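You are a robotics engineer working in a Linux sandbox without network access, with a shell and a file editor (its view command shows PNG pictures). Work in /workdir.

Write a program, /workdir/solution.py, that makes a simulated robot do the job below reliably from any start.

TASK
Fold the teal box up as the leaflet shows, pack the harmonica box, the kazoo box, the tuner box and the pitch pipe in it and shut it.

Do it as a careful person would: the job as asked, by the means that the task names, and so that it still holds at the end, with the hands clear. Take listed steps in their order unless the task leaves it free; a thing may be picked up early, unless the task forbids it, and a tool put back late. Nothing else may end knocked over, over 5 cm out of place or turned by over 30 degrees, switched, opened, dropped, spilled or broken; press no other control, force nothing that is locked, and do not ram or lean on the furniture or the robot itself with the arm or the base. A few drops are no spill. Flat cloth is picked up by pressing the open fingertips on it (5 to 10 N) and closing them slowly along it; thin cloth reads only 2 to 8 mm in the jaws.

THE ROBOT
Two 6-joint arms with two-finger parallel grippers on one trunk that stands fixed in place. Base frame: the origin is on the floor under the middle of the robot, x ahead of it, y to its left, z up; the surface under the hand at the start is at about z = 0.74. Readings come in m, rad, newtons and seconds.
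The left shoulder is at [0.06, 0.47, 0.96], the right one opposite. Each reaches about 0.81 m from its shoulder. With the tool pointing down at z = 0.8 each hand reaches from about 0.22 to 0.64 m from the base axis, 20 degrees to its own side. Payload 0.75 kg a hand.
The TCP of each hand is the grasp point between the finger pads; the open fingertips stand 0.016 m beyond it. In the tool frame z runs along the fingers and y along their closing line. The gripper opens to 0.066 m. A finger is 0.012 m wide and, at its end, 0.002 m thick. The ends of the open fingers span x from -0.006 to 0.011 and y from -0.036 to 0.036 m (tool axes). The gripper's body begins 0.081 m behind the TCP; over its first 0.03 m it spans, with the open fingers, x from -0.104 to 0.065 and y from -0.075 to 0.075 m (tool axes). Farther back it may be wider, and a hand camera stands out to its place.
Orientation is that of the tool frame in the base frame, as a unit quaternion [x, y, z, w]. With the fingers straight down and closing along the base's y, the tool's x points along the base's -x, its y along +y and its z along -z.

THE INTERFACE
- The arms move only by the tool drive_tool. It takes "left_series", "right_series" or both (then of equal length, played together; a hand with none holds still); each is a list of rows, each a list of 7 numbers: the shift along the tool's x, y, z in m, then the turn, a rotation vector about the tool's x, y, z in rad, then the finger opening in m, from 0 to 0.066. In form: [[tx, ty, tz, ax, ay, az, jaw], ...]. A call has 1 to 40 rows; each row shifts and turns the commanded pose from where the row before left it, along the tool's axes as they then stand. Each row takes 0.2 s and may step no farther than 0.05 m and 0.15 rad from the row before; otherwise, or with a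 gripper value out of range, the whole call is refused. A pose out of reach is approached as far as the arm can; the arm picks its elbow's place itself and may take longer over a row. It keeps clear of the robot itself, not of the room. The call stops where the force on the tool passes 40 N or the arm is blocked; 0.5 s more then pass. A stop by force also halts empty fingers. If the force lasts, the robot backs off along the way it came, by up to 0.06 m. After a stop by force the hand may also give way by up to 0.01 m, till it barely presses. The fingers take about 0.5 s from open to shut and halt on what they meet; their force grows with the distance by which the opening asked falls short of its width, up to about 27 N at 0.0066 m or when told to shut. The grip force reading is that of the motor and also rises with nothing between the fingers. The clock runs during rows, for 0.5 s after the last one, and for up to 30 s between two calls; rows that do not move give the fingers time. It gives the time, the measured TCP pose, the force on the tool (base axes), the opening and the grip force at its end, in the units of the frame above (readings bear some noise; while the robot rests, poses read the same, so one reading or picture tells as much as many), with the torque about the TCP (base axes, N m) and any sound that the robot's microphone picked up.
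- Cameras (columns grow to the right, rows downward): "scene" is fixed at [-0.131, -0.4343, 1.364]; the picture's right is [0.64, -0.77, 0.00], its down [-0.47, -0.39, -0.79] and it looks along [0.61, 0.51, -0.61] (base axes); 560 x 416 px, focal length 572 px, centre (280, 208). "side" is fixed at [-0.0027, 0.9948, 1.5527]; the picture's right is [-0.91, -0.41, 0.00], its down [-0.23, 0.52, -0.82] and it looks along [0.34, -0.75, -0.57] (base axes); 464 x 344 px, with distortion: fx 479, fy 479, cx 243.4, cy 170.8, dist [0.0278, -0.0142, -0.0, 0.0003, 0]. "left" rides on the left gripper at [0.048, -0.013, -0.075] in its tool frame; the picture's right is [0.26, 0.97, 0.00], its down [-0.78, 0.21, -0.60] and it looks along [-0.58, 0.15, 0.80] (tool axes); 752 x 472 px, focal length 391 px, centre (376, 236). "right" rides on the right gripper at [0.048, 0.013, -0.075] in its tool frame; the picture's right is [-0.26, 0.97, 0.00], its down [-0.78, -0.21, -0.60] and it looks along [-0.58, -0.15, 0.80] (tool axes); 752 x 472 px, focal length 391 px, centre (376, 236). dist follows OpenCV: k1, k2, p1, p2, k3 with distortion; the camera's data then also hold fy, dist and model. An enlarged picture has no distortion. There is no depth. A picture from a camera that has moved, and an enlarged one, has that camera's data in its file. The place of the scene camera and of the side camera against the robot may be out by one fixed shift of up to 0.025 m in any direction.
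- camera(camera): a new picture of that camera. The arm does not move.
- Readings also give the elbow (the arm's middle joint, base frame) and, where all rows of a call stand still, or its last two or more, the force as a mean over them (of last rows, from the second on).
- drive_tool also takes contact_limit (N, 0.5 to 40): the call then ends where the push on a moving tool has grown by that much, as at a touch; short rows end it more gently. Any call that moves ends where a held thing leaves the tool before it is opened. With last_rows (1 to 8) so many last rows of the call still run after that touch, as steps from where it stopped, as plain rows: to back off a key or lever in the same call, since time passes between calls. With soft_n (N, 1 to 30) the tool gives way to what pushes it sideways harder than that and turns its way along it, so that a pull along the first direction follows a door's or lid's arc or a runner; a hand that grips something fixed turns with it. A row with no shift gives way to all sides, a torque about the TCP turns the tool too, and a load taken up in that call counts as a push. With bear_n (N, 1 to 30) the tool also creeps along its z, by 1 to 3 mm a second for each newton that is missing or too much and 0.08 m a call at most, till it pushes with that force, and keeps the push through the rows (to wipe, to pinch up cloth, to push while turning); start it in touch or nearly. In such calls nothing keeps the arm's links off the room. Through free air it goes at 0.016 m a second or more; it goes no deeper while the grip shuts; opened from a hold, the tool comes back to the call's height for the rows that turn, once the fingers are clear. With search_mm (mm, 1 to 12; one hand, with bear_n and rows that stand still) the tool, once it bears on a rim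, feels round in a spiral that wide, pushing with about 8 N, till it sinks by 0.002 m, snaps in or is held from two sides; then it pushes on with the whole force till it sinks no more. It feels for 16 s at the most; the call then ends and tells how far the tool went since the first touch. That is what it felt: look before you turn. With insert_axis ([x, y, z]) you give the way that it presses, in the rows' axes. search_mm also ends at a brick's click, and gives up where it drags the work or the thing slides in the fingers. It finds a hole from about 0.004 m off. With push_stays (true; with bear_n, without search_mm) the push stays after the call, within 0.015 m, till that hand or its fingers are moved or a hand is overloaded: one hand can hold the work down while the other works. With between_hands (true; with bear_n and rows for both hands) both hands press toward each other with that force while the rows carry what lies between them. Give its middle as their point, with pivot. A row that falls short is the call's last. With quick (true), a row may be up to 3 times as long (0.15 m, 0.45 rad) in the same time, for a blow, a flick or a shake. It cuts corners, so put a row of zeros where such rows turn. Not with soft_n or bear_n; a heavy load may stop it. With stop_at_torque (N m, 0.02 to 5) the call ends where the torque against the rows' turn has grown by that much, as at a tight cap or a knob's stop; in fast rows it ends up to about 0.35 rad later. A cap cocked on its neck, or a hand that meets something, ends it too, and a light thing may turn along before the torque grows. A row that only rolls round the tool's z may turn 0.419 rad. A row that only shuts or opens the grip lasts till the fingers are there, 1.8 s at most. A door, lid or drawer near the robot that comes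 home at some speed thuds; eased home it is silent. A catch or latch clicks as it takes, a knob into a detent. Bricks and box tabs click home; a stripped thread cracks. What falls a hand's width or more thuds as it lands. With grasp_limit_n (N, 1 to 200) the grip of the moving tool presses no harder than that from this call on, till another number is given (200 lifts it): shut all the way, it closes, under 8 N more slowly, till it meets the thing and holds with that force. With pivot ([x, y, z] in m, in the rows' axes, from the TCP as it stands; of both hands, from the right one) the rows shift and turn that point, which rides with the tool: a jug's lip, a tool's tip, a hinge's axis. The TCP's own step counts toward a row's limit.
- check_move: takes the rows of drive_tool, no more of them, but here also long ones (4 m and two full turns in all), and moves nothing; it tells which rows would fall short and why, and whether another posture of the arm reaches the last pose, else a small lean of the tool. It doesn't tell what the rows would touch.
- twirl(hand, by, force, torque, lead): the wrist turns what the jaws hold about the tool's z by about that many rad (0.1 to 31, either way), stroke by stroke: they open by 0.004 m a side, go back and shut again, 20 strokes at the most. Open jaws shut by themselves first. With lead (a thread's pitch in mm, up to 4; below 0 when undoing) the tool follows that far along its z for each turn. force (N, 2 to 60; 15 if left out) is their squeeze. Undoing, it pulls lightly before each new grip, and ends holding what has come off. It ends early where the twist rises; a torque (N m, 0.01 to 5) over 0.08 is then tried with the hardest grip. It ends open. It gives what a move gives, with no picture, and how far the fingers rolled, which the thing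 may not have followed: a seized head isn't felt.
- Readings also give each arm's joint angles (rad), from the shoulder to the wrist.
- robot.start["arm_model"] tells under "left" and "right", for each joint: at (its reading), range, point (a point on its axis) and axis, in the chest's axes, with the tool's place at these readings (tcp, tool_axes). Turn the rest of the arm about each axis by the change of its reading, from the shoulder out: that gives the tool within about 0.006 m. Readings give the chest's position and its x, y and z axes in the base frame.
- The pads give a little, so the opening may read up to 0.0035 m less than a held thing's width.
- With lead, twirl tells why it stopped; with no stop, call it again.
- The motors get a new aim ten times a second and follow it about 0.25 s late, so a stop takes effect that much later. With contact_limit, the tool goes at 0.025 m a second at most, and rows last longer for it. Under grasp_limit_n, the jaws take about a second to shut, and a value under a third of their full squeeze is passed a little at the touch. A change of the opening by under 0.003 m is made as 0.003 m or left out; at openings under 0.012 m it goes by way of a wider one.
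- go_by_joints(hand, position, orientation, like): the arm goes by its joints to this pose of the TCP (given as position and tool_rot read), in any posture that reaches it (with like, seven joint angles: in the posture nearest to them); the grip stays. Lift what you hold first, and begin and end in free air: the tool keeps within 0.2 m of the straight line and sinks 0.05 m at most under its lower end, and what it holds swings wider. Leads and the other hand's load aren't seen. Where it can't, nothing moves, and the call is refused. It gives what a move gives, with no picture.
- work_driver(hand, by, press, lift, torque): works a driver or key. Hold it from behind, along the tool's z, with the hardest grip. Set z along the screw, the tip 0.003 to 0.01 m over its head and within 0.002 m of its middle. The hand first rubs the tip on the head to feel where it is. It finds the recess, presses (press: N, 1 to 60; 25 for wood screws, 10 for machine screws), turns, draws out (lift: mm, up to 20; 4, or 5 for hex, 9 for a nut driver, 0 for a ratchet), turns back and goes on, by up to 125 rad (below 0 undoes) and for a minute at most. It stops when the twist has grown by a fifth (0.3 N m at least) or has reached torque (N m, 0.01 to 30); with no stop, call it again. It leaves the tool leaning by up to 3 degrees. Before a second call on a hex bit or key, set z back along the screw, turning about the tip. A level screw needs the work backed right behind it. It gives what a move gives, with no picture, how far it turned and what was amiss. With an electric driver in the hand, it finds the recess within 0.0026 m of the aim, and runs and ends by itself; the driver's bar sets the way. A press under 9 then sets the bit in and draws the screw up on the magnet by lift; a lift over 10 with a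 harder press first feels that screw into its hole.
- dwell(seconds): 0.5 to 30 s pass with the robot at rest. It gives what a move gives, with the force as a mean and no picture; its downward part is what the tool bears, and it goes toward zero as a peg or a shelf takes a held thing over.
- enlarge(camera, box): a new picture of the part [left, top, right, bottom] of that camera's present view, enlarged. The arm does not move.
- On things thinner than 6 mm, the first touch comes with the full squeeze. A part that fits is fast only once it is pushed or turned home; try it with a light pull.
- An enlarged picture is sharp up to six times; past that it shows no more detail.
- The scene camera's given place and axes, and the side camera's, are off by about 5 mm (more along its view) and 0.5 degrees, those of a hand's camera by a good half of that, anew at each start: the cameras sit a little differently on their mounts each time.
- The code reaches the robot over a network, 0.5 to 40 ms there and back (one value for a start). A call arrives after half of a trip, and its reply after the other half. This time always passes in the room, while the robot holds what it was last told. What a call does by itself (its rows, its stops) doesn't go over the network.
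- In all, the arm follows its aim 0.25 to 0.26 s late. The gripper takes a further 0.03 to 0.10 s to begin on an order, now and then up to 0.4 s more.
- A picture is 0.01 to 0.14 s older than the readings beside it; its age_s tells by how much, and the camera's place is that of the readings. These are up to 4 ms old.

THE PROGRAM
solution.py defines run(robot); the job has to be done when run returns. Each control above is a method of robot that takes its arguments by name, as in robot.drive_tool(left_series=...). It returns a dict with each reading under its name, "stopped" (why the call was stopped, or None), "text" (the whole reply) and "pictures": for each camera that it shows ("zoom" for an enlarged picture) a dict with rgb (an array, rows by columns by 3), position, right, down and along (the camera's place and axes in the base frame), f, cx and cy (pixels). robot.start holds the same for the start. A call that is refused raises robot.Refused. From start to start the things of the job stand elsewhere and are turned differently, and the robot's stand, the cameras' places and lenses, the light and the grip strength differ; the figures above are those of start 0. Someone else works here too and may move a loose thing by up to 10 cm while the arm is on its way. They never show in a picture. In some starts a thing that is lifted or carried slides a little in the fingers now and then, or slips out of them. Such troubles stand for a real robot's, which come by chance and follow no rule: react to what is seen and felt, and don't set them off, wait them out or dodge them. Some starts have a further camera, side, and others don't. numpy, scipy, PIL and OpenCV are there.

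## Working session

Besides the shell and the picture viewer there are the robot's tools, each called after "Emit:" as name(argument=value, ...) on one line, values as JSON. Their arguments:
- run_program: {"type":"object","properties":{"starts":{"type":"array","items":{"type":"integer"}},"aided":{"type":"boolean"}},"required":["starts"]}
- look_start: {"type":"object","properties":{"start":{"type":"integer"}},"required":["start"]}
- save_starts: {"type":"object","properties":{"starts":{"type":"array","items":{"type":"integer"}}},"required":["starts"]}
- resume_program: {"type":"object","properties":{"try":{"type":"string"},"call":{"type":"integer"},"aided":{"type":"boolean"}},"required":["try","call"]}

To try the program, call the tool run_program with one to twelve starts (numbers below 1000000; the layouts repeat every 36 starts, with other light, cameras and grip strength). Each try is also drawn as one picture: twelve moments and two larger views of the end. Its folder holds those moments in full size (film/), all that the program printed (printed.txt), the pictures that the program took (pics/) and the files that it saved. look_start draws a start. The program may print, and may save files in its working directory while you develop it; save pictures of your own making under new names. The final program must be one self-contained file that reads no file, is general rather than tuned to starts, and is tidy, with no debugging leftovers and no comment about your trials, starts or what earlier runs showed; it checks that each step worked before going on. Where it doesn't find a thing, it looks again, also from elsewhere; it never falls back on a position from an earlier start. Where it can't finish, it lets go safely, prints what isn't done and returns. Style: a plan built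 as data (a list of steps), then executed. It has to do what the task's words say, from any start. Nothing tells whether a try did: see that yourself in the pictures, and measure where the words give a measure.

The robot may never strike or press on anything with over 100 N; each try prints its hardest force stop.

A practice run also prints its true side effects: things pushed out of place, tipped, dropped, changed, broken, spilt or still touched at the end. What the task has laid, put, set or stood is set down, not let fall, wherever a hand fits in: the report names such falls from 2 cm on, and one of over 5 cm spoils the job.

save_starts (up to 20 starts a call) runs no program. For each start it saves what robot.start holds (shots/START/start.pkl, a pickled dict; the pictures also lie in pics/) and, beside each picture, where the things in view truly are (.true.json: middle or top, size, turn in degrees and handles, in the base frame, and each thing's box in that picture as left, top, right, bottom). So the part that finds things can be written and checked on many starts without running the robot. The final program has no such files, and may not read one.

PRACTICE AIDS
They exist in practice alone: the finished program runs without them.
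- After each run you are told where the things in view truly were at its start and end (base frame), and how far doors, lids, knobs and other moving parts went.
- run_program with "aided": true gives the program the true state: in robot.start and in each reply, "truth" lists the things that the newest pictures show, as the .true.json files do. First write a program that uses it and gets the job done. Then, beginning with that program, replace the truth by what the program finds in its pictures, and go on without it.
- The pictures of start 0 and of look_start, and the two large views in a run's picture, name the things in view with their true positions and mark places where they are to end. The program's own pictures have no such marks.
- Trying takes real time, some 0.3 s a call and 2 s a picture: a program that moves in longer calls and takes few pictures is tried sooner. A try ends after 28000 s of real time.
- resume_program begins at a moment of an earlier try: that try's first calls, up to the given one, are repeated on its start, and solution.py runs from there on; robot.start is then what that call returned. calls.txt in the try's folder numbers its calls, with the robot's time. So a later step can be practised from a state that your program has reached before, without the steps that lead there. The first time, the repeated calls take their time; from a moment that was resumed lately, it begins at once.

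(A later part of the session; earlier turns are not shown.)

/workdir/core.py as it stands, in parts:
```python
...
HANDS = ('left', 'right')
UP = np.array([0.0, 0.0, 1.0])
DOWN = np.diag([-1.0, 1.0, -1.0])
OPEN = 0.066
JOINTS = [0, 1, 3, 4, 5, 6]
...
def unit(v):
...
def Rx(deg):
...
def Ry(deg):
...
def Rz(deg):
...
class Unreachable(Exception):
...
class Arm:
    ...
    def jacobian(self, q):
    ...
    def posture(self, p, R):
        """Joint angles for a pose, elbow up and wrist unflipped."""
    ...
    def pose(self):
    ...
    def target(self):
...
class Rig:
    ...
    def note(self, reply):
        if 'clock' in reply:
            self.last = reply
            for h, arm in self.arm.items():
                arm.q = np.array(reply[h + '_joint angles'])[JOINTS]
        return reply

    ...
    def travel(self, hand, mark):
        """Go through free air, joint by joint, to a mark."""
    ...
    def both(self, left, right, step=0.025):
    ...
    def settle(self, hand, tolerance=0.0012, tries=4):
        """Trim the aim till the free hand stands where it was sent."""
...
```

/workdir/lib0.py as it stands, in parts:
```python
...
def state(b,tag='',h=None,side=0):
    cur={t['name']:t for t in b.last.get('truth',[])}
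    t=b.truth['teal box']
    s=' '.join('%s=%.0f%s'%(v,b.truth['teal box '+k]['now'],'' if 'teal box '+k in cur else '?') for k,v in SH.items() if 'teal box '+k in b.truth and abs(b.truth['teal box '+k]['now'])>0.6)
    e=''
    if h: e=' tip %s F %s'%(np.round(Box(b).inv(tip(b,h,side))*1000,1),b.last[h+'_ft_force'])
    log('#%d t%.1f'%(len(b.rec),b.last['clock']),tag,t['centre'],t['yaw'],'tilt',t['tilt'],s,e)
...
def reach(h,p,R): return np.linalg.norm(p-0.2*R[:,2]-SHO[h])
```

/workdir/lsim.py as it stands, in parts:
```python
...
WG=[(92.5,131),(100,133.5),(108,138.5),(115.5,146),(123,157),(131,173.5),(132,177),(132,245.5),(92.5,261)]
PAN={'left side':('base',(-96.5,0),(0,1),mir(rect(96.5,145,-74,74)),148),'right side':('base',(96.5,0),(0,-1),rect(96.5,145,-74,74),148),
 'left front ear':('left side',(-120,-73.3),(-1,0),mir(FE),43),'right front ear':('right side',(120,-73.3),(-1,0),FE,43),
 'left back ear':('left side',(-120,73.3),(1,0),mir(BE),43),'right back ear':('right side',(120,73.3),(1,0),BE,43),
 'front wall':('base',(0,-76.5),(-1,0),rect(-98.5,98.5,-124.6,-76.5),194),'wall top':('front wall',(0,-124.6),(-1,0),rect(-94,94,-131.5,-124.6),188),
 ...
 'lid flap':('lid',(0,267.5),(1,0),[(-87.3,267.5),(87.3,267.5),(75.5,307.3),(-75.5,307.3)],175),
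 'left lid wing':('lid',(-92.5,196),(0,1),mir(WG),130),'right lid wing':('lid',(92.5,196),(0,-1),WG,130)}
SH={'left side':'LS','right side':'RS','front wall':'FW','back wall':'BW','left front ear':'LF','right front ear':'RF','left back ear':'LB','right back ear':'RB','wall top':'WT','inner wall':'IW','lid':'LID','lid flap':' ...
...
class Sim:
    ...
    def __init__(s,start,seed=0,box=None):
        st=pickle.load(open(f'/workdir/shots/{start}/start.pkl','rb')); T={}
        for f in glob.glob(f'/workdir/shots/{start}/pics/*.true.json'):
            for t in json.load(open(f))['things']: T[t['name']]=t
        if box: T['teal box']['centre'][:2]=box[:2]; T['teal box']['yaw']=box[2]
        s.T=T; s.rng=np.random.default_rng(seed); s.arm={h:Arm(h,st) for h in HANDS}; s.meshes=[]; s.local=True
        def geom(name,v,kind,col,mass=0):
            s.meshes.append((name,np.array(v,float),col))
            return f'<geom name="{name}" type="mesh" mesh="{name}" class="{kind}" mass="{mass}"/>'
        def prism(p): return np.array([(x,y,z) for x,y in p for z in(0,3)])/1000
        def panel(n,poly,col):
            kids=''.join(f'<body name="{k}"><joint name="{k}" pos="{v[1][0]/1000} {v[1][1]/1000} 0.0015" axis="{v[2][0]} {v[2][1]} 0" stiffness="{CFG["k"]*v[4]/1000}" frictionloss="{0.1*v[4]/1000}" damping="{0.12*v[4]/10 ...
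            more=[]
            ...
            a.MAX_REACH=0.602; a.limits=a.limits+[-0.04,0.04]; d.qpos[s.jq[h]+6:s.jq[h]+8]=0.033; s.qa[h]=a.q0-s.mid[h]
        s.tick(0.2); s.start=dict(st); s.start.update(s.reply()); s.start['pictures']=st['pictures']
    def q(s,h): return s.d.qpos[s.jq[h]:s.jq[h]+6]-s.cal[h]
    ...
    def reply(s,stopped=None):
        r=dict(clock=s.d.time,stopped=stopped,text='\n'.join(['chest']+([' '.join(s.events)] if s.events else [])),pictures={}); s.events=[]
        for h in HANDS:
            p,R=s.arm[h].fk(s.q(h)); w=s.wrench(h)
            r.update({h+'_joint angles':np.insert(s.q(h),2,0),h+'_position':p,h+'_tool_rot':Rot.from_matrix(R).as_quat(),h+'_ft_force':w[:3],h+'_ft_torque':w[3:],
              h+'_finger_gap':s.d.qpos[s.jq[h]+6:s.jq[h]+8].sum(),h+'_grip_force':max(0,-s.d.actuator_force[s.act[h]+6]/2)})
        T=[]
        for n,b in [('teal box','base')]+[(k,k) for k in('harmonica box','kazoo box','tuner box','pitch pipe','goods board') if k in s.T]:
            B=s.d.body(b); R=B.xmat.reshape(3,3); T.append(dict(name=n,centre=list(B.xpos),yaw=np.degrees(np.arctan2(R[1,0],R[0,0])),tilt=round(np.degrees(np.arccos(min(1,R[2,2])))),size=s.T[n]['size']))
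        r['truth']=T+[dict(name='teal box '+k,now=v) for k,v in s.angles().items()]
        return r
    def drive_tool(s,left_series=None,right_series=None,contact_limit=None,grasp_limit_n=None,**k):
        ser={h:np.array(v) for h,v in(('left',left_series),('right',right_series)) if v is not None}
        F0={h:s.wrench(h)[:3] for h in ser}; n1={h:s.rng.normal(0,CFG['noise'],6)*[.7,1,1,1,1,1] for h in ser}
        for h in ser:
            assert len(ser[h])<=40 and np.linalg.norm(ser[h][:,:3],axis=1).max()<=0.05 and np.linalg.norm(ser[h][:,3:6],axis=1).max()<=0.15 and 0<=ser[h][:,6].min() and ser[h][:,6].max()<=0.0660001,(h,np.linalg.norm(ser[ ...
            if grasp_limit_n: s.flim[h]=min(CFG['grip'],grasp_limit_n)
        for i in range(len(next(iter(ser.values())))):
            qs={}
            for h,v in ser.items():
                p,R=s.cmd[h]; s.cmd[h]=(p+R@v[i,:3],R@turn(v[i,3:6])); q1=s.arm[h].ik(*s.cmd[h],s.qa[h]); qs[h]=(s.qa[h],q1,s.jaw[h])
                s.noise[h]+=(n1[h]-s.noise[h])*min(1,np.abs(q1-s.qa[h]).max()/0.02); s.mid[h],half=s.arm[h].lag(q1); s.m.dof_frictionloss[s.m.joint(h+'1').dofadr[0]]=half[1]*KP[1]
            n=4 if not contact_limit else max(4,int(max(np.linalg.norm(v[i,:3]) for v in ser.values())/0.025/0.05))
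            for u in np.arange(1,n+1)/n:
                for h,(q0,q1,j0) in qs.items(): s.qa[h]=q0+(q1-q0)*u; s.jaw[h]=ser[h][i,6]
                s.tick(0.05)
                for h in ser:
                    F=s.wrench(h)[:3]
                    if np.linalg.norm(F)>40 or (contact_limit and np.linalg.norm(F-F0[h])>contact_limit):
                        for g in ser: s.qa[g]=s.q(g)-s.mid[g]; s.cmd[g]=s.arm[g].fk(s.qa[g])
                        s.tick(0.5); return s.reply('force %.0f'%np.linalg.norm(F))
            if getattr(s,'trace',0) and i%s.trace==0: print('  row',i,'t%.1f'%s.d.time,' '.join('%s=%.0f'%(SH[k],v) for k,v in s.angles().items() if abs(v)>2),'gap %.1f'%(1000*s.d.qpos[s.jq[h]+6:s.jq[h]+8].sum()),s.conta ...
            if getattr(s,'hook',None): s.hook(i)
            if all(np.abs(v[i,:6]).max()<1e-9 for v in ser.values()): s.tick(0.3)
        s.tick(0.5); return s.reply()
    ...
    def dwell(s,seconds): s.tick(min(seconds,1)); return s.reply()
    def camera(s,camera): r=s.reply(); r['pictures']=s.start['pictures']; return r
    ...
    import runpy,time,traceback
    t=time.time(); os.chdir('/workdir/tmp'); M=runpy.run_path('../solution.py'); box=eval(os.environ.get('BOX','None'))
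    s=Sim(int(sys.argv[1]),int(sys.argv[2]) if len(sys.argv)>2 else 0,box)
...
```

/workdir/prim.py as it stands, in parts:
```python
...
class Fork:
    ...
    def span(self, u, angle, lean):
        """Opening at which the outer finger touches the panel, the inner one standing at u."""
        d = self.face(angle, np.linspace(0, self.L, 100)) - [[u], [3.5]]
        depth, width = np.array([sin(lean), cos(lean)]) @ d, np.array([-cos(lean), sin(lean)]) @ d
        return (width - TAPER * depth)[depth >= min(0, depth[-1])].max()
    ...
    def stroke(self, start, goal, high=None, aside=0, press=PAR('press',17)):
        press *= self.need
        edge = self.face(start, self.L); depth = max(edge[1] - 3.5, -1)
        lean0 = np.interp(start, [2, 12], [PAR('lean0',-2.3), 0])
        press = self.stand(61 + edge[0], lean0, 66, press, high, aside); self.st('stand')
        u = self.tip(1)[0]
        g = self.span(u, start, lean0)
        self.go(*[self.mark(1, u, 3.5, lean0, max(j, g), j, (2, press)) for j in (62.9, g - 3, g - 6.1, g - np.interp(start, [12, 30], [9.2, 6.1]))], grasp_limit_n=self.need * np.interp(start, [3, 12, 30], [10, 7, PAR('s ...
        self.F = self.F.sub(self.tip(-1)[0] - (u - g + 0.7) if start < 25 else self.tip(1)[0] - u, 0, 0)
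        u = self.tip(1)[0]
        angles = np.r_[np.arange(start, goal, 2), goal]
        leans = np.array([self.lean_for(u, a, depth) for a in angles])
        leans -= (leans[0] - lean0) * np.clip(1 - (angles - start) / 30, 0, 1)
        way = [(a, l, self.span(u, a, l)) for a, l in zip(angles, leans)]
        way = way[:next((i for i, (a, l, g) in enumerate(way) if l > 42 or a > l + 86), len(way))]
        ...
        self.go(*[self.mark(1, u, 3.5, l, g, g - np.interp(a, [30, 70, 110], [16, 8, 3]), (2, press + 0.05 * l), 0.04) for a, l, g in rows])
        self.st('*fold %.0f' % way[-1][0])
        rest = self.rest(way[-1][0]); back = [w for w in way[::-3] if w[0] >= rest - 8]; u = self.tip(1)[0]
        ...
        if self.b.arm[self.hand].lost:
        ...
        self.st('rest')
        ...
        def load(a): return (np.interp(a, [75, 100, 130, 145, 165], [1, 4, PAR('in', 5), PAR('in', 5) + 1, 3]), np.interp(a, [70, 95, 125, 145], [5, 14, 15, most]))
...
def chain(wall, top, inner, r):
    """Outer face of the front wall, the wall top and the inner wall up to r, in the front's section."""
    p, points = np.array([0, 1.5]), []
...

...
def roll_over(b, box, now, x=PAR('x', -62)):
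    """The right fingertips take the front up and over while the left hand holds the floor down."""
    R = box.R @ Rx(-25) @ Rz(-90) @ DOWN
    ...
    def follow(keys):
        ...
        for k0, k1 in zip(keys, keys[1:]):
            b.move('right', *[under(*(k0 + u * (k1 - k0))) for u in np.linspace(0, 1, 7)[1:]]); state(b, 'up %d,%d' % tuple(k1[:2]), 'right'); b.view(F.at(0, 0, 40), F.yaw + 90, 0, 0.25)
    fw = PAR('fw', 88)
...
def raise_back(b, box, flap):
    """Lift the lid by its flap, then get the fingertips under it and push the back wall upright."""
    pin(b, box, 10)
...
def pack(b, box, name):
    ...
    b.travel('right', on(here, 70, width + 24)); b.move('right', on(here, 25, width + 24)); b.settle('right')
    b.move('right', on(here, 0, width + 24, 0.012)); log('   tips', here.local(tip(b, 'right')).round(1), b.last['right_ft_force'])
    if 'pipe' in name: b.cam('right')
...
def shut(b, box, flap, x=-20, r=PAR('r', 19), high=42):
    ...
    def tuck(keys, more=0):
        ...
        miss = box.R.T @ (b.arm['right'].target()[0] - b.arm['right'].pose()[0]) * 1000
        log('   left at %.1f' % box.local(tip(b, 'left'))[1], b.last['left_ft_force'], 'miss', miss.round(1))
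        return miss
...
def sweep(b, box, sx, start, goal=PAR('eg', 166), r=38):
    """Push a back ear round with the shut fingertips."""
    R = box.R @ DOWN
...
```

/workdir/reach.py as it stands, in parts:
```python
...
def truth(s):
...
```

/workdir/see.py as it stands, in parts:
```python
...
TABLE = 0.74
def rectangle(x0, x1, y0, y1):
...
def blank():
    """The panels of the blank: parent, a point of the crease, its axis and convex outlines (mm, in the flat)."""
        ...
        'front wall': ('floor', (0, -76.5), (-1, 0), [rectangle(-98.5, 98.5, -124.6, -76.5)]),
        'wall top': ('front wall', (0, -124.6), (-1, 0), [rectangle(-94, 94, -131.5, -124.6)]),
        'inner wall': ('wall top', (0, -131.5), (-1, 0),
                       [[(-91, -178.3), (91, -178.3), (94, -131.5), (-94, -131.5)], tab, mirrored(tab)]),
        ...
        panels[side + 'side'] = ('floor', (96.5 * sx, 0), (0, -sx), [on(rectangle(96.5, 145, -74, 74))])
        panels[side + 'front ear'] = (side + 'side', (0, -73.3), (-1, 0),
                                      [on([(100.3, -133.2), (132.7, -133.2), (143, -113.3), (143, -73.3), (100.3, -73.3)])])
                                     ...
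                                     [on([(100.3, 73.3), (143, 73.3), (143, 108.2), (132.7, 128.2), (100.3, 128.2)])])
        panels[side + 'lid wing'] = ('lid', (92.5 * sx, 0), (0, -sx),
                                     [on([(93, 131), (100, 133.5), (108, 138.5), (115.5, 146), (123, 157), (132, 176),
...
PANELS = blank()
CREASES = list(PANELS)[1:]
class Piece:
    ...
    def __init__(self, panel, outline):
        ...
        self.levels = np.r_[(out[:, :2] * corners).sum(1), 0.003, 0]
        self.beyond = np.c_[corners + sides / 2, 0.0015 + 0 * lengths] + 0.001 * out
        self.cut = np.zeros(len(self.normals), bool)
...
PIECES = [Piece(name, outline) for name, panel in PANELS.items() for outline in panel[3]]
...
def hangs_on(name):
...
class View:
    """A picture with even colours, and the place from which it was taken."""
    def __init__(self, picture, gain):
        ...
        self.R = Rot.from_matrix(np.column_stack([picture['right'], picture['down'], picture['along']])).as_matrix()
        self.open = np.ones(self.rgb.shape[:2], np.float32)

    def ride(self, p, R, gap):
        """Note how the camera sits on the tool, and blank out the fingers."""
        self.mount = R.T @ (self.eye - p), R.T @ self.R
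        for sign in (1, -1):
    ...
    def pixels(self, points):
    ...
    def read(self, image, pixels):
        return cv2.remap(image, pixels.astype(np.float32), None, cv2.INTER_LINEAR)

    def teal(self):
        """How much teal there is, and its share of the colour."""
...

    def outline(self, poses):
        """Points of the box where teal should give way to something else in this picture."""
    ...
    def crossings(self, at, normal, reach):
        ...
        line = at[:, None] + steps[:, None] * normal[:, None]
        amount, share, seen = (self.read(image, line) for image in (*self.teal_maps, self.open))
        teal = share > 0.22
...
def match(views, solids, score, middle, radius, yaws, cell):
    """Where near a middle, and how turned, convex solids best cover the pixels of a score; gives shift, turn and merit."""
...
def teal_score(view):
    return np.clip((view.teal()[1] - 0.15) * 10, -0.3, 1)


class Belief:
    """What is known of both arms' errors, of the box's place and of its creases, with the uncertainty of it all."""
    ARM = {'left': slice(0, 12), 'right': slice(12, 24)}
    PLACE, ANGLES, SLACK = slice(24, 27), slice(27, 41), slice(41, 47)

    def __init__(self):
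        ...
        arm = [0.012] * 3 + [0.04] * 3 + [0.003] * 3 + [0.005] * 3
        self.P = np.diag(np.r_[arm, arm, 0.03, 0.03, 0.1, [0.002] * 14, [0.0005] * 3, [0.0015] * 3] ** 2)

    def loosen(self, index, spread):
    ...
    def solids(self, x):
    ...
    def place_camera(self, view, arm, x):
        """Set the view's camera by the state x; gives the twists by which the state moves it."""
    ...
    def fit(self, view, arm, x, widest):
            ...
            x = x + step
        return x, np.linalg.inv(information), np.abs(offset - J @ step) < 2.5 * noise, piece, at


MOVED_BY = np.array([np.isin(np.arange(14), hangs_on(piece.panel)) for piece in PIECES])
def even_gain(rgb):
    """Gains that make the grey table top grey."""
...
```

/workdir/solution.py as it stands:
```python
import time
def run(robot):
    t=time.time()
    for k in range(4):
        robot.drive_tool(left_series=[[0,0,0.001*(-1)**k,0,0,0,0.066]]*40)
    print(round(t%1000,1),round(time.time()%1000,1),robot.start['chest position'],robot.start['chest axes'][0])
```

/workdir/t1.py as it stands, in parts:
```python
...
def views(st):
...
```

View /workdir/tmp/m.png

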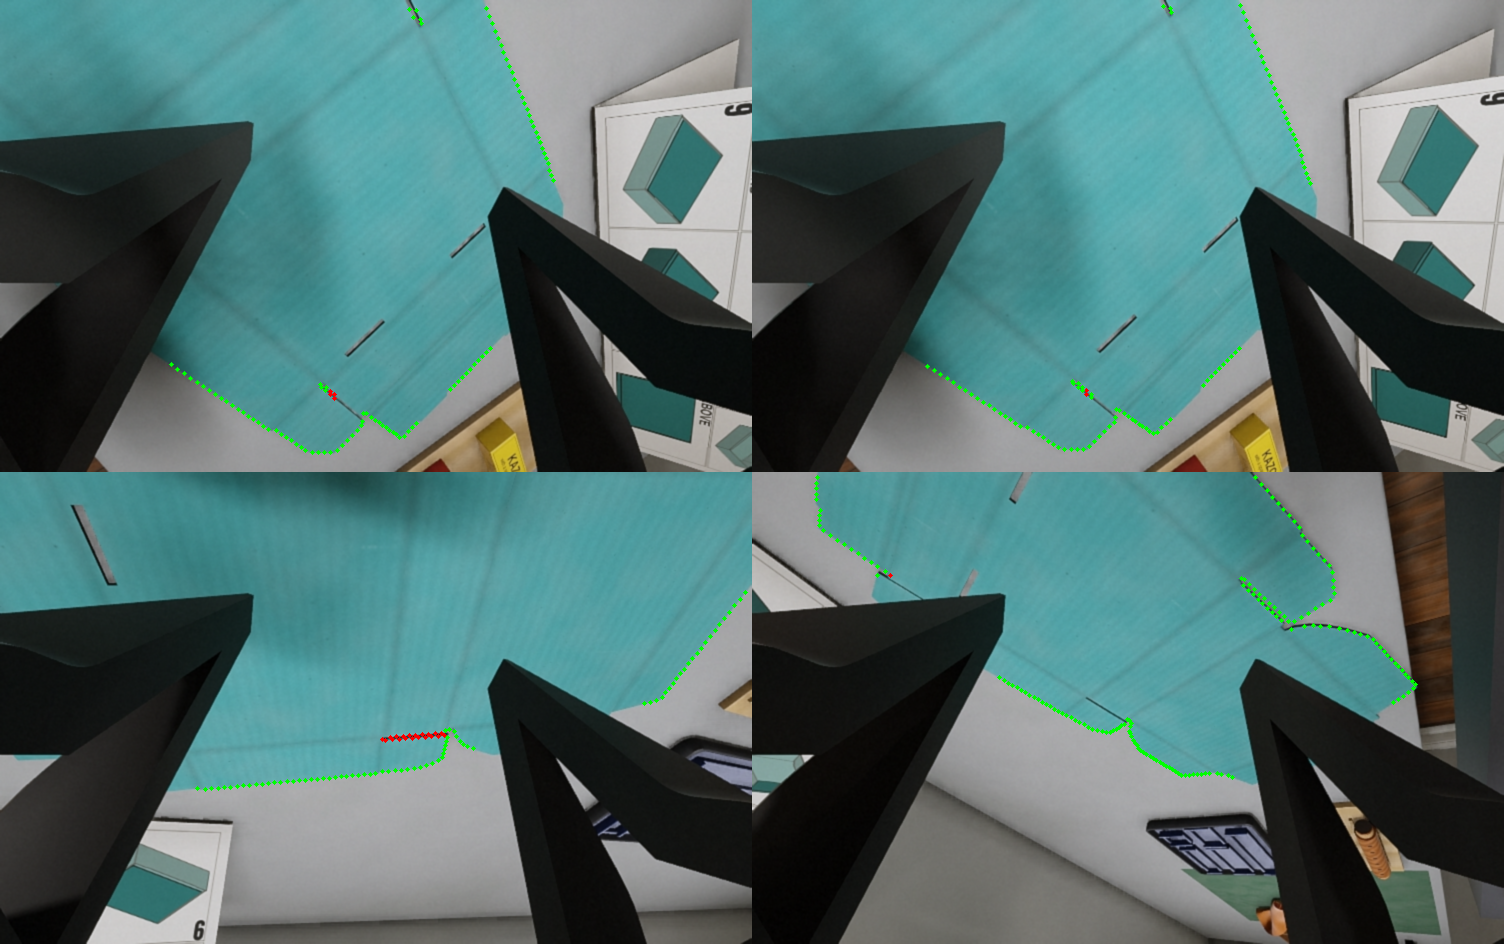

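```bash
cd /workdir && sed -i 's/+ 0.001 \* out$/+ 0.0045 * out/' see.py
cat > t3.py <<'EOF'
from t1 import *
import json
N=['harmonica box','kazoo box','tuner box','pitch pipe','goods board']
tiles=[]
for s in range(20):
    st=pickle.load(open(f'shots/{s}/start.pkl','rb')); V=views(st); row=[]
    print(s,np.round(st['left_position'],2).tolist(),np.round(st['right_position'],2).tolist(),end=' ')
    for cam in ('right','scene'):
        D={t['name']:t for t in json.load(open(f'shots/{s}/pics/000_{cam}.true.json'))['things']}
        hsv=cv2.cvtColor(V[cam].rgb/255,cv2.COLOR_RGB2HSV)
        for n in N[:3]+N[4:]:
            if n not in D or 'box' not in D[n]: print('     -      ',end='|'); continue
            l,t,r,b=D[n]['box']; w,h=r-l,b-t; k=0.3 if 'board' not in n else 0.0
            sl=(slice(max(0,int(t+k*h)),int(b-k*h)+1),slice(max(0,int(l+k*w)),int(r-k*w)+1)); p=hsv[sl][V[cam].open[sl]>0].reshape(-1,3)
            if 'board' in n: p=p[(p[:,0]>20)&(p[:,0]<48)&(p[:,1]>0.15)&(p[:,2]>0.4)]
            if len(p)<5: print('     -      ',end='|'); continue
            p[:,0]=(p[:,0]+60)%360-60; m=np.median(p,0); print('%3d %.2f %.2f'%tuple(m),end='|')
    print()
EOF
python3 t3.py
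```

```text
0 [0.34, 0.1, 1.03] [0.4, -0.28, 1.02]  -5 0.17 0.90| 49 0.35 0.88|     -      | 35 0.27 0.80|  6 0.64 0.60| 46 0.77 0.54|216 0.63 0.59| 35 0.38 0.58|
1 [0.28, 0.05, 1.04] [0.36, -0.27, 1.03]  -1 0.31 0.83| 51 0.41 0.86|223 0.15 0.95| 34 0.23 0.77|  5 0.57 0.67| 49 0.76 0.64|215 0.56 0.66| 34 0.36 0.61|
2 [0.28, 0.06, 1.07] [0.35, -0.22, 1.03]  -3 0.20 0.92| 52 0.54 0.89|222 0.26 0.66| 35 0.30 0.76|  7 0.54 0.80| 50 0.78 0.80|219 0.42 0.68| 36 0.39 0.66|
3 [0.33, 0.13, 1.03] [0.31, -0.16, 1.04]   5 0.52 0.84| 50 0.65 0.85|214 0.55 0.84| 35 0.30 0.81|  5 0.60 0.63| 49 0.79 0.65|215 0.64 0.59| 34 0.39 0.56|
4 [0.28, 0.06, 1.06] [0.36, -0.22, 1.06]   1 0.23 0.91| 63 0.42 0.92|222 0.13 1.08| 36 0.24 0.90|  7 0.55 0.68| 49 0.78 0.68|215 0.56 0.65| 36 0.37 0.61|
5 [0.33, 0.12, 1.01] [0.33, -0.12, 1.05]   4 0.44 0.77| 51 0.51 0.79|219 0.49 0.74| 35 0.31 0.71|  6 0.54 0.65| 50 0.79 0.70|218 0.59 0.52| 36 0.41 0.56|
6 [0.32, 0.16, 1.06] [0.33, -0.13, 1.04]  -5 0.20 0.90| 57 0.27 0.86|224 0.16 0.92| 34 0.24 0.82|  7 0.55 0.75| 50 0.71 0.79|215 0.57 0.66| 36 0.37 0.66|
7 [0.33, 0.13, 1.01] [0.45, -0.32, 0.98]      -      | 51 0.23 0.76|     -      | 36 0.20 0.74|  5 0.48 0.70| 49 0.71 0.68|220 0.35 0.71| 34 0.34 0.61|
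8 [0.4, 0.13, 0.97] [0.41, -0.26, 1.0]   0 0.36 0.77|     -      |214 0.58 0.80| 34 0.23 0.70|  4 0.44 0.71| 46 0.43 0.73|215 0.55 0.70| 34 0.33 0.63|
9 [0.34, 0.09, 1.04] [0.44, -0.29, 1.0]      -      | 55 0.12 0.83|     -      | 37 0.21 0.75|  7 0.52 0.81| 51 0.64 0.84|215 0.53 0.73| 36 0.36 0.71|
10 [0.34, 0.09, 1.02] [0.39, -0.26, 1.05]  -6 0.18 0.76|     -      |215 0.60 0.76| 33 0.28 0.66|  6 0.63 0.58| 48 0.78 0.60|215 0.64 0.54| 35 0.44 0.51|
11 [0.39, 0.16, 0.97] [0.34, -0.09, 1.01]   7 0.61 0.65| 50 0.70 0.60|213 0.65 0.68| 36 0.35 0.56|  7 0.51 0.68| 49 0.83 0.58|215 0.60 0.49| 35 0.44 0.51|
12 [0.31, 0.16, 1.05] [0.28, -0.07, 1.06]   4 0.37 0.83| 51 0.61 0.84|212 0.64 0.87| 36 0.32 0.75|  4 0.43 0.80| 50 0.73 0.71|214 0.53 0.83| 35 0.33 0.70|
13 [0.31, 0.16, 1.07] [0.34, -0.1, 1.01]   6 0.56 0.72| 49 0.54 0.72|212 0.59 0.74| 35 0.31 0.65|  8 0.55 0.78| 50 0.75 0.80|213 0.58 0.74| 36 0.38 0.66|
14 [0.27, 0.1, 1.06] [0.33, -0.12, 0.98]   4 0.47 0.71| 50 0.67 0.75|217 0.56 0.65| 34 0.31 0.63|  6 0.55 0.56| 49 0.80 0.58|219 0.66 0.39| 34 0.42 0.47|
15 [0.35, 0.07, 1.01] [0.4, -0.24, 0.99]  -6 0.16 0.91| 50 0.31 0.90|     -      | 36 0.27 0.81|  6 0.40 0.69| 50 0.60 0.65|222 0.21 0.76| 35 0.32 0.60|
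16 [0.33, 0.13, 1.04] [0.34, -0.08, 1.0]   5 0.54 0.69| 51 0.67 0.74|217 0.71 0.49| 35 0.33 0.64|  4 0.57 0.62| 51 0.73 0.70|218 0.71 0.40| 34 0.35 0.59|
17 [0.45, 0.32, 1.01] [0.34, -0.09, 1.0]   0 0.26 0.84| 50 0.49 0.83|229 0.11 1.01| 35 0.29 0.74|  7 0.60 0.72| 49 0.73 0.72|215 0.52 0.72| 36 0.38 0.65|
18 [0.38, 0.18, 1.01] [0.33, -0.11, 1.04]   0 0.31 0.85| 51 0.52 0.86|218 0.36 0.70| 35 0.28 0.74|  7 0.56 0.66| 49 0.68 0.69|217 0.62 0.53| 35 0.36 0.62|
19 [0.4, 0.2, 1.0] [0.33, -0.11, 0.98]   3 0.37 0.83| 51 0.35 0.83|213 0.55 0.76| 35 0.26 0.77|  6 0.44 0.74| 46 0.33 0.80|215 0.60 0.62| 35 0.31 0.72|
```

```bash
cd /workdir && cut -c1-130 runs/033_start2/log.txt | head -70; sed -n '/^def run/,$p' runs/033_start2/solution.py | tail -25
```

```text
338.1 PREBENT box 378,182,-2  LS=82 RS=81 LF=77 RF=77 RB=-1 WT=14 IW=-1 
354.9 wedge box 378,182,-2  LS=82 RS=81 LF=77 RF=77 LB=-8 RB=-1 WT=14 IW=-1  tip -64.0 -182.9 4.6 F -6 -11 4
356.7 up 14,32 box 378,182,-2  LS=82 RS=81 FW=13 LF=77 RF=77 LB=-8 RB=-1 WT=32 IW=9  tip -62.8 -160.7 48.1 F 2 -2 -10
358.5 up 42,31 box 378,182,-2  LS=82 RS=81 FW=38 LF=77 RF=77 LB=-8 RB=-1 WT=33 IW=9  tip -61.3 -129.1 77.4 F -6 -15 2
360.3 up 16,15 box 378,182,-2  LS=82 RS=81 FW=15 LF=77 RF=77 LB=-8 RB=-1 WT=16 IW=1  tip -63.6 -175.6 32.4 F 1 2 4
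361.0 eased box 378,182,-2  LS=82 RS=81 FW=15 LF=77 RF=77 LB=-8 RB=-1 WT=16 IW=1 
363.3 wedge box 378,182,-2  LS=82 RS=81 FW=15 LF=77 RF=77 LB=-8 RB=-1 WT=16 IW=1  tip -64.4 -170.7 17.9 F -6 -11 4
365.1 up 41,31 box 378,182,-2  LS=81 RS=80 FW=44 LF=78 RF=77 LB=-8 RB=-1 WT=28 IW=6  tip -60.6 -123.5 63.2 F -6 -14 4
366.9 up 88,31 box 378,182,-2  LS=77 RS=76 FW=90 LF=94 RF=95 LB=-8 RB=-1 WT=28 IW=6  tip -59.5 -60.7 74.4 F -6 -11 6
368.6 up 88,55 box 378,182,-2  LS=77 RS=77 FW=94 LF=106 RF=105 LB=-8 RB=-1 WT=39 IW=9  tip -59.2 -51.8 67.9 F -5 -11 11
370.4 up 89,86 box 378,182,-2  LS=81 RS=81 FW=93 LF=113 RF=113 LB=-8 RB=-1 WT=62 IW=10  tip -59.1 -46.8 60.5 F -6 -15 20
376.6 unanchored box 378,182,-2  LS=84 RS=84 FW=92 LF=115 RF=115 LB=-8 RB=-1 WT=72 IW=10 
379.7 *above box 378,182,-2  LS=86 RS=86 FW=92 LF=115 RF=115 LB=-8 RB=-1 WT=75 IW=12 out -10.4,49.1 in 34.6,53.5 gap 45.2 grip 0.4
381.3 *18 box 378,182,-2  LS=92 RS=92 FW=91 LF=112 RF=112 LB=-8 RB=-1 WT=87 IW=11 out -8.7,42.7 in 35.9,45.7 gap 44.7 grip 0.1 F -
383.0 *32 box 378,182,-2  LS=92 RS=92 FW=91 LF=111 RF=111 LB=-8 RB=-1 WT=85 IW=15 out -1.0,45.3 in 35.0,45.2 gap 36.0 grip 9.0 F -
389.9 *alone box 378,182,-2  LS=92 RS=92 FW=91 LF=108 RF=108 LB=-8? RB=-1 WT=82 IW=22 out -1.5,44.1 in 34.0,43.8 gap 35.5 grip 7.5
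391.6 *52 box 377,184,-2  LS=90 RS=90 FW=90 LF=90 RF=90 LB=-8? RB=-1 WT=90 IW=48 out -2.2,35.0 in 26.9,30.3 gap 29.5 grip 3.5 F -3
392.7 *seated box 378,180,-3  LS=90 RS=90 FW=90 LF=90 RF=90 LB=-8? RB=-1 WT=98 IW=56 out -9.6,21.4 in 22.4,12.2 gap 33.3 grip 2.1 
394.7 *shut box 377,184,-2  LS=88 RS=88 FW=90 LF=90 RF=90 LB=-8? RB=-1 WT=72 IW=108 out -0.3,18.2 in 8.6,17.4 gap 9.0 grip 23.1 F 
396.4 *seat box 379,181,-2  LS=89 RS=89 FW=90 LF=90 RF=90 LB=-8? RB=-1 WT=78 IW=103 out -8.4,18.4 in 5.1,14.6 gap 14.0 grip 23.1 F
398.2 *off box 379,182,-2  LS=89 RS=89 FW=90 LF=90 RF=90 LB=-8? RB=-1 WT=78 IW=101 out -26.7,79.3 in 23.3,79.0 gap 50.0 grip 0.0 F
400.0 END box 379,182,-2  LS=89 RS=89 FW=90 LF=90? RF=90 LB=-8 RB=-1 WT=78 IW=101 
def run(robot):
    b=Dev(robot)
    for h in HANDS: b.sync(h)
    if b.local:
        robot.setfold(LS=82,RS=82,LF=77,RF=77,WT=PAR('wt',14)); robot.hide=('side','back ear'); b.note(robot.dwell(seconds=0.5))
    else:
        rise(b,'left',0.08); b.cam('side'); b.cam('scene')
    state(b,'PREBENT')
    roll_over(b,boxframe(b),now)
    if now(b,'front wall')<75: return
    curl(b,boxframe(b))
    b.travel('left',PARK['left'])
    state(b,'END'); b.zoom(boxframe(b).at(0,-40,20),0.3,'scene'); b.zoom(boxframe(b).at(0,-40,20),0.3,'side')
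```

```bash
cd /workdir && cut -c1-110 runs/026_start2/log.txt | grep -E 'rest|carr|held|STOP|[A-Z]{4}' | head -40; cut -c1-110 runs/028_start2/log.txt | head -24; sed -n '/^def run/,$p' runs/038_start2/solution.py | tail -22
```

```text
32.1 rest box 411,143,21  LS=10 out -54.4,11.9 in 10.1,11.5 gap 64.5 grip 0.0 F 3,-13,-7
48.5 rest box 412,143,21  LS=20 out -48.2,17.7 in 15.3,11.1 gap 63.8 grip 0.0 F 4,-12,-7
63.7 rest box 412,143,21  LS=36 out -44.9,18.8 in 14.4,9.4 gap 60.0 grip 0.0 F 4,-12,-8
73.9 rest box 412,143,21  LS=49 out -37.8,19.0 in 21.8,10.7 gap 60.2 grip 0.1 F 4,-12,-8
84.9 rest box 412,143,21  LS=56 out -31.2,12.5 in 31.0,10.2 gap 62.2 grip 0.0 F 3,-12,-8
102.9 *rest box 406,138,21  LS=82 LF=-8 LB=-8 out -16.6,64.9 in 19.4,65.0 gap 36.0 grip 0.1 F -0,-2,-8
108.6 held box 406,139,21  LS=82 LF=-8 LB=-8 
113.3 carried box 389,179,0  LS=82 LF=-8 LB=-8 
133.9 rest box 388,180,0  LS=81 RS=10 LF=-8? LB=-8? out -54.6,15.3 in 8.9,14.1 gap 63.5 grip 0.1 F -12,8,-7
149.7 rest box 386,181,0  LS=81 RS=28 LF=-8? LB=-8? out -53.7,21.3 in 8.4,14.4 gap 62.5 grip 0.0 F -2,1,-8
167.8 rest box 384,182,0  LS=81 RS=47 LF=-8? LB=-8? out -44.0,18.2 in 15.9,12.0 gap 60.2 grip 0.1 F -4,2,-8
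181.8 rest box 382,183,0  LS=81 RS=61 LF=-8? LB=-8? out -33.4,17.0 in 21.4,12.4 gap 55.0 grip 0.0 F -2,1,-8
200.1 *rest box 384,179,-1  LS=81 RS=81 LF=-8? RF=-1 LB=-8? RB=-1 out -17.6,66.2 in 18.4,66.1 gap 36.0 grip 0.
206.7 held box 384,179,-1  LS=81 RS=81 LF=-8 RF=-1? LB=-8 RB=-1? 
211.1 carried box 385,179,0  LS=81 RS=81 LF=-8 RF=-1? LB=-8 RB=-1? 
211.1 SIDES box 385,179,0  LS=81 RS=81 LF=-8 RF=-1? LB=-8 RB=-1? 
222.5 ear held box 386,179,0 tilt3 LS=79 RS=81 FW=2 BW=-2 LF=-5 RF=-1 LB=-8 RB=-1? 
239.3 ear rest box 386,179,0  LS=82 RS=81 LF=-4 RF=-1 LB=-8 RB=-1? 
276.0 ear held box 380,180,-2  LS=82 RS=85 RF=-1 LB=-8 RB=-1 
279.6 swing 46 box 380,181,-2  LS=82 RS=84 RF=48 LB=-8 RB=-1 
283.4 swing 101 box 380,181,-2  LS=82 RS=84 RF=101 LB=-8 RB=-1 
286.7 swing 155 box 379,181,-2  LS=82 RS=83 RF=147 LB=-8 RB=-1 
290.9 back box 379,181,-2  LS=82 RS=84 RF=85 LB=-8 RB=-1 
292.7 ear rest box 379,181,-2  LS=82 RS=81 RF=77 LB=-8 RB=-1 
298.9 EARS box 379,181,-2  LS=82 RS=81 LF=77 RF=77 LB=-8 RB=-1 
304.6 stand box 379,182,-2  LS=82 RS=81 LF=77 RF=77 LB=-8? RB=-1 out -58.0,0.8 in 7.9,3.7 gap 66.0 grip 0.1 F 
310.8 touch box 378,180,-2  LS=82 RS=81 LF=77 RF=77 LB=-8? RB=-1 out -54.2,0.3 in 6.3,3.1 gap 60.5 grip 11.5 F
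314.2 *fold 40 box 378,180,-2  LS=82 RS=81 LF=77 RF=77 LB=-8? RB=-1 WT=26 IW=15 out -42.5,32.3 in 6.4,3.4 gap 
317.2 rest box 378,182,-2  LS=82 RS=81 LF=77 RF=77 LB=-8? RB=-1 WT=6 IW=-1 out -60.4,11.3 in 5.6,13.1 gap 66.0
322.6 stand box 378,182,-2  LS=82 RS=81 LF=77 RF=77 LB=-8? RB=-1 WT=6 IW=-1 out -59.4,1.3 in 6.1,3.6 gap 65.5 
328.7 touch box 378,182,-2  LS=82 RS=81 LF=77 RF=77 LB=-8? RB=-1 WT=6 IW=-1 out -53.2,0.8 in 6.5,3.2 gap 59.7 
332.6 *fold 53 box 378,182,-2  LS=82 RS=81 LF=77 RF=77 LB=-8? RB=-1 WT=39 IW=14 out -38.1,37.9 in 0.9,4.2 gap 
335.7 rest box 377,183,-2  LS=82 RS=81 LF=77 RF=77 LB=-8? RB=-1 WT=14 IW=-1 out -65.1,13.8 in -3.6,12.9 gap 61
340.4 stand box 377,183,-2  LS=82 RS=81 LF=77 RF=77 LB=-8? RB=-1 WT=14 IW=-1 out -56.4,2.7 in 8.9,3.0 gap 65.3
346.6 touch box 377,183,-2  LS=82 RS=81 LF=77 RF=77 LB=-8? RB=-1 WT=14 IW=-1 out -52.4,3.1 in 8.3,3.2 gap 60.7
350.1 *fold 60 box 377,183,-2  LS=82 RS=81 LF=77 RF=77 LB=-8? RB=-1 WT=46 IW=13 out -35.2,37.9 in 6.8,3.9 gap 
353.5 rest box 377,185,-2  LS=82 RS=81 LF=77 RF=77 LB=-8? RB=-1 WT=20 IW=1 out -62.3,15.2 in 2.5,15.2 gap 64.8
359.0 stand box 377,185,-2  LS=82 RS=81 LF=77 RF=77 LB=-8? RB=-1 WT=20 IW=1 out -54.0,2.8 in 10.7,3.1 gap 64.8
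365.1 touch box 377,185,-2  LS=82 RS=81 LF=77 RF=77 LB=-8? RB=-1 WT=20 IW=1 out -49.5,2.6 in 11.0,2.9 gap 60.5
368.8 *fold 73 box 377,185,-2  LS=82 RS=81 LF=77 RF=77 LB=-8? RB=-1 WT=60 IW=12 out -29.8,37.5 in 9.2,4.3 gap 
372.1 rest box 376,186,-2  LS=82 RS=81 LF=77 RF=77 LB=-8? RB=-1 WT=28 IW=1 out -51.2,13.3 in 10.7,9.9 gap 62.0
376.7 stand box 376,186,-2  LS=82 RS=81 LF=77 RF=77 LB=-8? RB=-1 WT=28 IW=1 out -52.4,2.7 in 13.4,2.8 gap 65.8
def run(robot):
    b=Dev(robot)
    for h in HANDS: b.sync(h)
    b.cam('side'); b.cam('scene')
    state(b,'EARS')
    pin(b,boxframe(b),20)
    for sx in (-1,1): sweep(b,boxframe(b),sx,now(b,('left','right')[sx>0]+' back ear'))
    b.travel('left',PARK['left']); unpin(b)
    wing(b,-1,now); wing(b,1,now); flap(b,now)
    b.travel('left',PARK['left']); look(b,'WINGS')
    carry(b,boxframe(b),Frame((0.36,0.09),-20),89); b.travel('left',PARK['left'])
    raise_back(b,boxframe(b),now(b,'lid flap')); look(b,'RAISED')
    for n in GOODS: pack(b,boxframe(b),n)
    b.travel('right',PARK['right']); look(b,'PACKED')
    shut(b,boxframe(b),now(b,'back wall'),now(b,'lid flap')); look(b,'END')
```

```bash
cd /workdir && python3 - <<'EOF'
s=open('see.py').read()
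# fit result as an object, colour scores
s=s.replace('''        return x, np.linalg.inv(information), np.abs(offset - J @ step) < 2.5 * noise, piece, at
''','''        return Fit(x, np.linalg.inv(information), np.abs(offset - J @ step) < 2.5 * noise, piece, at)

    def accept(self, fit):
        self.x, self.P = fit.x.copy(), fit.P.copy()
        self.reset(self.SLACK, 0, self.PLAY)

    def reset(self, index, value, spread):
        self.x[index], self.P[index], self.P[:, index] = value, 0, 0
        self.loosen(index, spread)


class Fit:
    """A state fitted to a picture, and which points of the outline found their edge."""

    def __init__(self, x, P, found, piece, at):
        self.x, self.P, self.found, self.piece, self.at = x, P, found, piece, at
        self.merit = 2 * found.sum() - len(found)
        self.good = found.sum() >= max(25, 0.6 * len(found))

    def shows(self, crease):
        k = CREASES.index(crease)
        own = self.found[MOVED_BY[self.piece, k]]
        return own.sum() >= max(4, 0.65 * len(own)) and self.P[27 + k, 27 + k] < np.radians(3.5) ** 2
''')
s=s.replace('''    PLACE, ANGLES, SLACK = slice(24, 27), slice(27, 41), slice(41, 47)
''','''    PLACE, ANGLES, SLACK = np.arange(24, 27), np.arange(27, 41), np.arange(41, 47)
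    PLAY = np.repeat([0.0005, 0.0015], 3)
''').replace("[0.002] * 14, [0.0005] * 3, [0.0015] * 3]","[0.002] * 14, self.PLAY]")
s=s.replace('''        return cv2.remap(image, pixels.astype(np.float32), None, cv2.INTER_LINEAR)
''','''        if pixels.size == 0:
            return np.zeros(pixels.shape[:2])
        return cv2.remap(image, pixels.astype(np.float32), None, cv2.INTER_LINEAR)
''')
s=s.replace('''        self.open = np.ones(self.rgb.shape[:2], np.float32)
''','''        self.open = np.ones(self.rgb.shape[:2], np.float32)
        red, green, blue = cv2.split(self.rgb)
        self.teal = np.minimum(green, 1.15 * blue) - red - 2 * np.maximum(blue - 1.15 * green, 0)
        self.teal_share = self.teal / (green + 14)
''')
a=s.index('    def teal(self):'); b=s.index('    def outline(self')
s=s[:a]+'''    def colours(self):
        """Hue in degrees, how surely there is a colour at all, and brightness against that of the table."""
        hue, saturation, value = cv2.split(cv2.cvtColor(self.rgb, cv2.COLOR_RGB2HSV))
        light = np.percentile(value[(saturation < 0.25) & (self.open > 0)], 75)
        return hue, np.clip((saturation * value - 9) / 14, 0, 1), value / light

'''+s[b:]
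s=s.replace("(*self.teal_maps, self.open)","(self.teal, self.teal_share, self.open)").replace("view.teal()[1]","view.teal_share")
s=s.replace('''class Belief:''','''def hue_score(middle, width):
    def score(view):
        hue, sure, _ = view.colours()
        return sure * np.where(np.abs((hue - middle + 180) % 360 - 180) < width, 1, -1).astype(np.float32)
    return score


def black_score(view):
    _, sure, light = view.colours()
    return np.float32((1 - sure) * np.clip(3.2 - 4 * light, 0, 1) - sure)


def board_score(view):
    hue, sure, light = view.colours()
    wood = np.where((hue > 27) & (hue < 44), 1, np.where(view.teal_share > 0.1, -1, 0.6))
    return np.float32(np.clip(5 * light - 2, 0, 1) * (sure * wood + sure - 1))


class Belief:''')
open('see.py','w').write(s)
EOF
cat > job.py <<'EOF'
PARK = {'left': ([0.30, 0.42, 1.0], DOWN, OPEN), 'right': ([0.33, -0.2, 0.93], DOWN, 0.0)}
SIDE = {-1: 'left ', 1: 'right '}
STILL = (None, None, None, np.zeros(3))


class Failed(Exception):
    pass


def sin(deg):
    return np.sin(np.radians(deg))


def cos(deg):
    return np.cos(np.radians(deg))


def atan2(y, x):
    return np.degrees(np.arctan2(y, x))


def between(keys, n):
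    keys = np.array(keys, float)
    return [k0 + u * (k1 - k0) for k0, k1 in zip(keys, keys[1:]) for u in np.arange(1, n + 1) / n]


def rest_after(angle):
    """Where a crease comes to rest that was bent to an angle."""
    return max(0.0, 0.595 * (angle - 14.5))


def tcp(P, R, finger=0, gap=0):
    """The TCP that brings a fingertip (-1, 1, or 0 for their middle) to P."""
    return P - R @ [0.002, finger * gap / 2, 0.016]


class Frame:
    """A place on the table; coordinates in it are in mm, its yaw in degrees."""

    def __init__(self, p, yaw, z=TABLE):
        self.p, self.yaw, self.R = np.array([p[0], p[1], z]), yaw, Rz(yaw)

    def at(self, x, y, z=0):
        return self.p + self.R @ np.array([x, y, z]) / 1000

    def local(self, p):
        return (p - self.p) @ self.R * 1000

    def sub(self, x, y, yaw):
        return Frame(self.at(x, y), self.yaw + yaw, self.p[2])

    def solid(self, width, length, height):
        return np.array([self.at(x * width / 2, y * length / 2, z * height) for x in (-1, 1) for y in (-1, 1) for z in (0, 1)])


class Job(Rig):
    """The robot together with what it has seen."""

    def __init__(self, robot):
        super().__init__(robot)
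        self.belief = Belief()
        self.gain = {name: even_gain(picture['rgb']) for name, picture in robot.start['pictures'].items()}
        self.first = {name: self.view_in(robot.start, name) for name in self.gain}
        self.board, self.goods = None, {}

    @property
    def box(self):
        x, y, yaw = self.belief.x[Belief.PLACE]
        return Frame((x, y), np.degrees(yaw))

    def angle(self, crease):
        return np.degrees(self.belief.x[Belief.ANGLES[CREASES.index(crease)]])

    def expect(self, crease, angle, spread):
        self.belief.reset(Belief.ANGLES[CREASES.index(crease)], np.radians(angle), np.radians(spread))

    def expect_box(self, frame, spread):
        self.belief.reset(Belief.PLACE, [*frame.p[:2], np.radians(frame.yaw)], spread * np.array([1, 1, 7]))

    def gap(self, hand):
        return 1000 * self.last[hand + '_finger_gap']

    def tip(self, hand, finger=0):
        p, R = self.arm[hand].pose()
        return p - tcp(0, R, finger, self.gap(hand) / 1000)

    def view_in(self, reply, camera):
        view = View(reply['pictures'][camera], self.gain[camera])
        if camera in HANDS:
            view.ride(np.array(reply[camera + '_position']), Rot.from_quat(reply[camera + '_tool_rot']).as_matrix(),
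                      reply[camera + '_finger_gap'])
            view.joints = np.array(reply[camera + '_joint angles'])[JOINTS]
            self.belief.place_camera(view, self.arm[camera], self.belief.x)
        return view

    def view(self, camera):
        self.robot.dwell(seconds=0.5)
        return self.view_in(self.note(self.robot.camera(camera=camera)), camera)

    def fixed_views(self):
        return [self.view(camera) for camera in self.gain if camera not in HANDS]

    def stir(self, shift=0.003):
        """Allow for what a push may have done to the box and to the panels that stand free."""
        raised = np.abs(self.belief.x[Belief.ANGLES]) > 0.08
        free = [raised[hangs_on(crease)].any() for crease in CREASES]
        self.belief.loosen(Belief.PLACE, shift * np.array([1, 1, 7]))
        self.belief.loosen(Belief.ANGLES, np.where(free, 0.025, 0.003))

    def look(self, hand, *creases):
        """Fit the box to a new picture of a hand's camera; tells whether it shows the box and those creases."""
        belief, arm, view = self.belief, self.arm[hand], self.view(hand)
        fit = belief.fit(view, arm, belief.x, 30)
        for crease in creases:
            if not fit.shows(crease):
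                turned = np.eye(len(belief.x))[Belief.ANGLES[CREASES.index(crease)]]
                start = fit.x if fit.good else belief.x
                others = [belief.fit(view, arm, start + np.radians(by) * turned, 15) for by in (-50, -30, -14, 14, 30)]
                fit = max([fit] + others, key=lambda f: f.merit)
        self.shown = view, fit  #D
        if fit.good:
            belief.accept(fit)
            for h in HANDS:
                self.arm[h].offset = belief.x[Belief.ARM[h]][:6]
        return fit.good and all(fit.shows(crease) for crease in creases)

    def spot_box(self, views, radius, turns):
        """Place the box roughly by its teal area."""
        box = self.box
        shift, yaw, merit = match(views, self.belief.solids(self.belief.x), teal_score, box.at(0, 0, 3), radius,
                                  np.arange(-turns, turns + 1, 4), 0.006)
        log('spot box', shift, yaw, merit)  #D
        if merit > 0.1:
            self.expect_box(Frame(box.p + shift, box.yaw + yaw), 0.02)
        return merit > 0.1

    def can(self, hand, marks):
        """Whether a hand reaches all marks with something to spare."""
        arm = self.arm[hand]
        try:
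            for p, R, *_ in marks:
                arm.posture(p + 0.008 * unit(p - 0.2 * R[:, 2] - arm.shoulder), R)
        except Unreachable:
            return False
        return True

    def heading(self, hand, P):
        d = P - self.arm[hand].shoulder
        return atan2(d[1], d[0])

    def gaze(self, hand, P, height, heading=None, tilt=0):
        """Bring the open fingertips to a height (mm) from which the camera looks at P."""
        seat, axes = self.first[hand].mount
        natural = self.heading(hand, P)
        heading = natural if heading is None else heading
        for lean in range(0, 46, 5):
            R = Rz(natural) @ Ry(-lean) @ Rz(heading - natural) @ Ry(-tilt) @ DOWN
            along, above = R @ axes[:, 2], R @ (seat - [0, 0, 0.016])
            eye = P + along * (TABLE + height / 1000 + above[2] - P[2]) / min(along[2], -0.25)
            mark = eye - R @ seat, R, OPEN
            if self.can(hand, [mark]):
                return self.go(hand, mark)
        raise Unreachable('no place to look from')

    def go(self, hand, mark):
        if self.travel(hand, mark):
            raise Failed('the %s arm was stopped on its way' % hand)

    def inspect(self, hand, spot, *creases, height=85, heading=None):
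        """Look at a spot of the box till the box and those creases are seen, from elsewhere if need be."""
        for more, aside in ((0, 0), (60, 35), (130, -35), (60, 0)):
            P = self.box.at(*spot)
            self.gaze(hand, P, height + more, aside + (self.heading(hand, P) if heading is None else self.box.yaw + heading))
            if self.look(hand, *creases):
                return
            if more > 100:
                self.spot_box([self.view(hand)] + self.fixed_views(), 0.15, 40)
        raise Failed('cannot make out the ' + (' and '.join(creases) or 'box'))

    def rise(self, hand, by=0.07):
        if self.arm[hand].lost:
            self.arm[hand].goal = self.arm[hand].q.copy()
        self.move(hand, STILL, (self.arm[hand].target()[0] + by * UP,))

    def park(self, *hands):
        for hand in hands:
            self.go(hand, PARK[hand])


# ---- finding things ----

def find_blank(job):
    job.expect_box(Frame((0.44, 0.18), 0), 0.1)
    if not job.spot_box(job.first.values(), 0.25, 76):
        job.park('right', 'left')
        if not job.spot_box([job.view(hand) for hand in HANDS] + job.fixed_views(), 0.35, 76):
            raise Failed('no blank in view')


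SURVEY = {'left': [((0, -60), 190, 0, 0), ((40, -110), 140, 50, -10), ((-40, 130), 170, 115, 0), ((-90, -60), 130, -50, -10),
                   ((-60, 100), 130, -110, 0), ((0, -120), 100, 0, 20)],
          'right': [((0, -90), 190, 0, 10), ((60, -130), 140, -55, 0), ((-60, -130), 140, 55, 0), ((0, -150), 90, 0, 25),
                    ((-60, -140), 130, 100, 0)]}


def calibrate(job, hand):
    """See the blank from several sides, which shows where it lies and where the hand truly is."""
    job.park(*(other for other in HANDS if other != hand))
    seen = 0
    for spot, height, aside, tilt in SURVEY[hand]:
        P = job.box.at(*spot)
        try:
            job.gaze(hand, P, height, job.heading(hand, P) + aside, tilt)
        except Unreachable:
            log('unreachable view', spot)  #D
            continue
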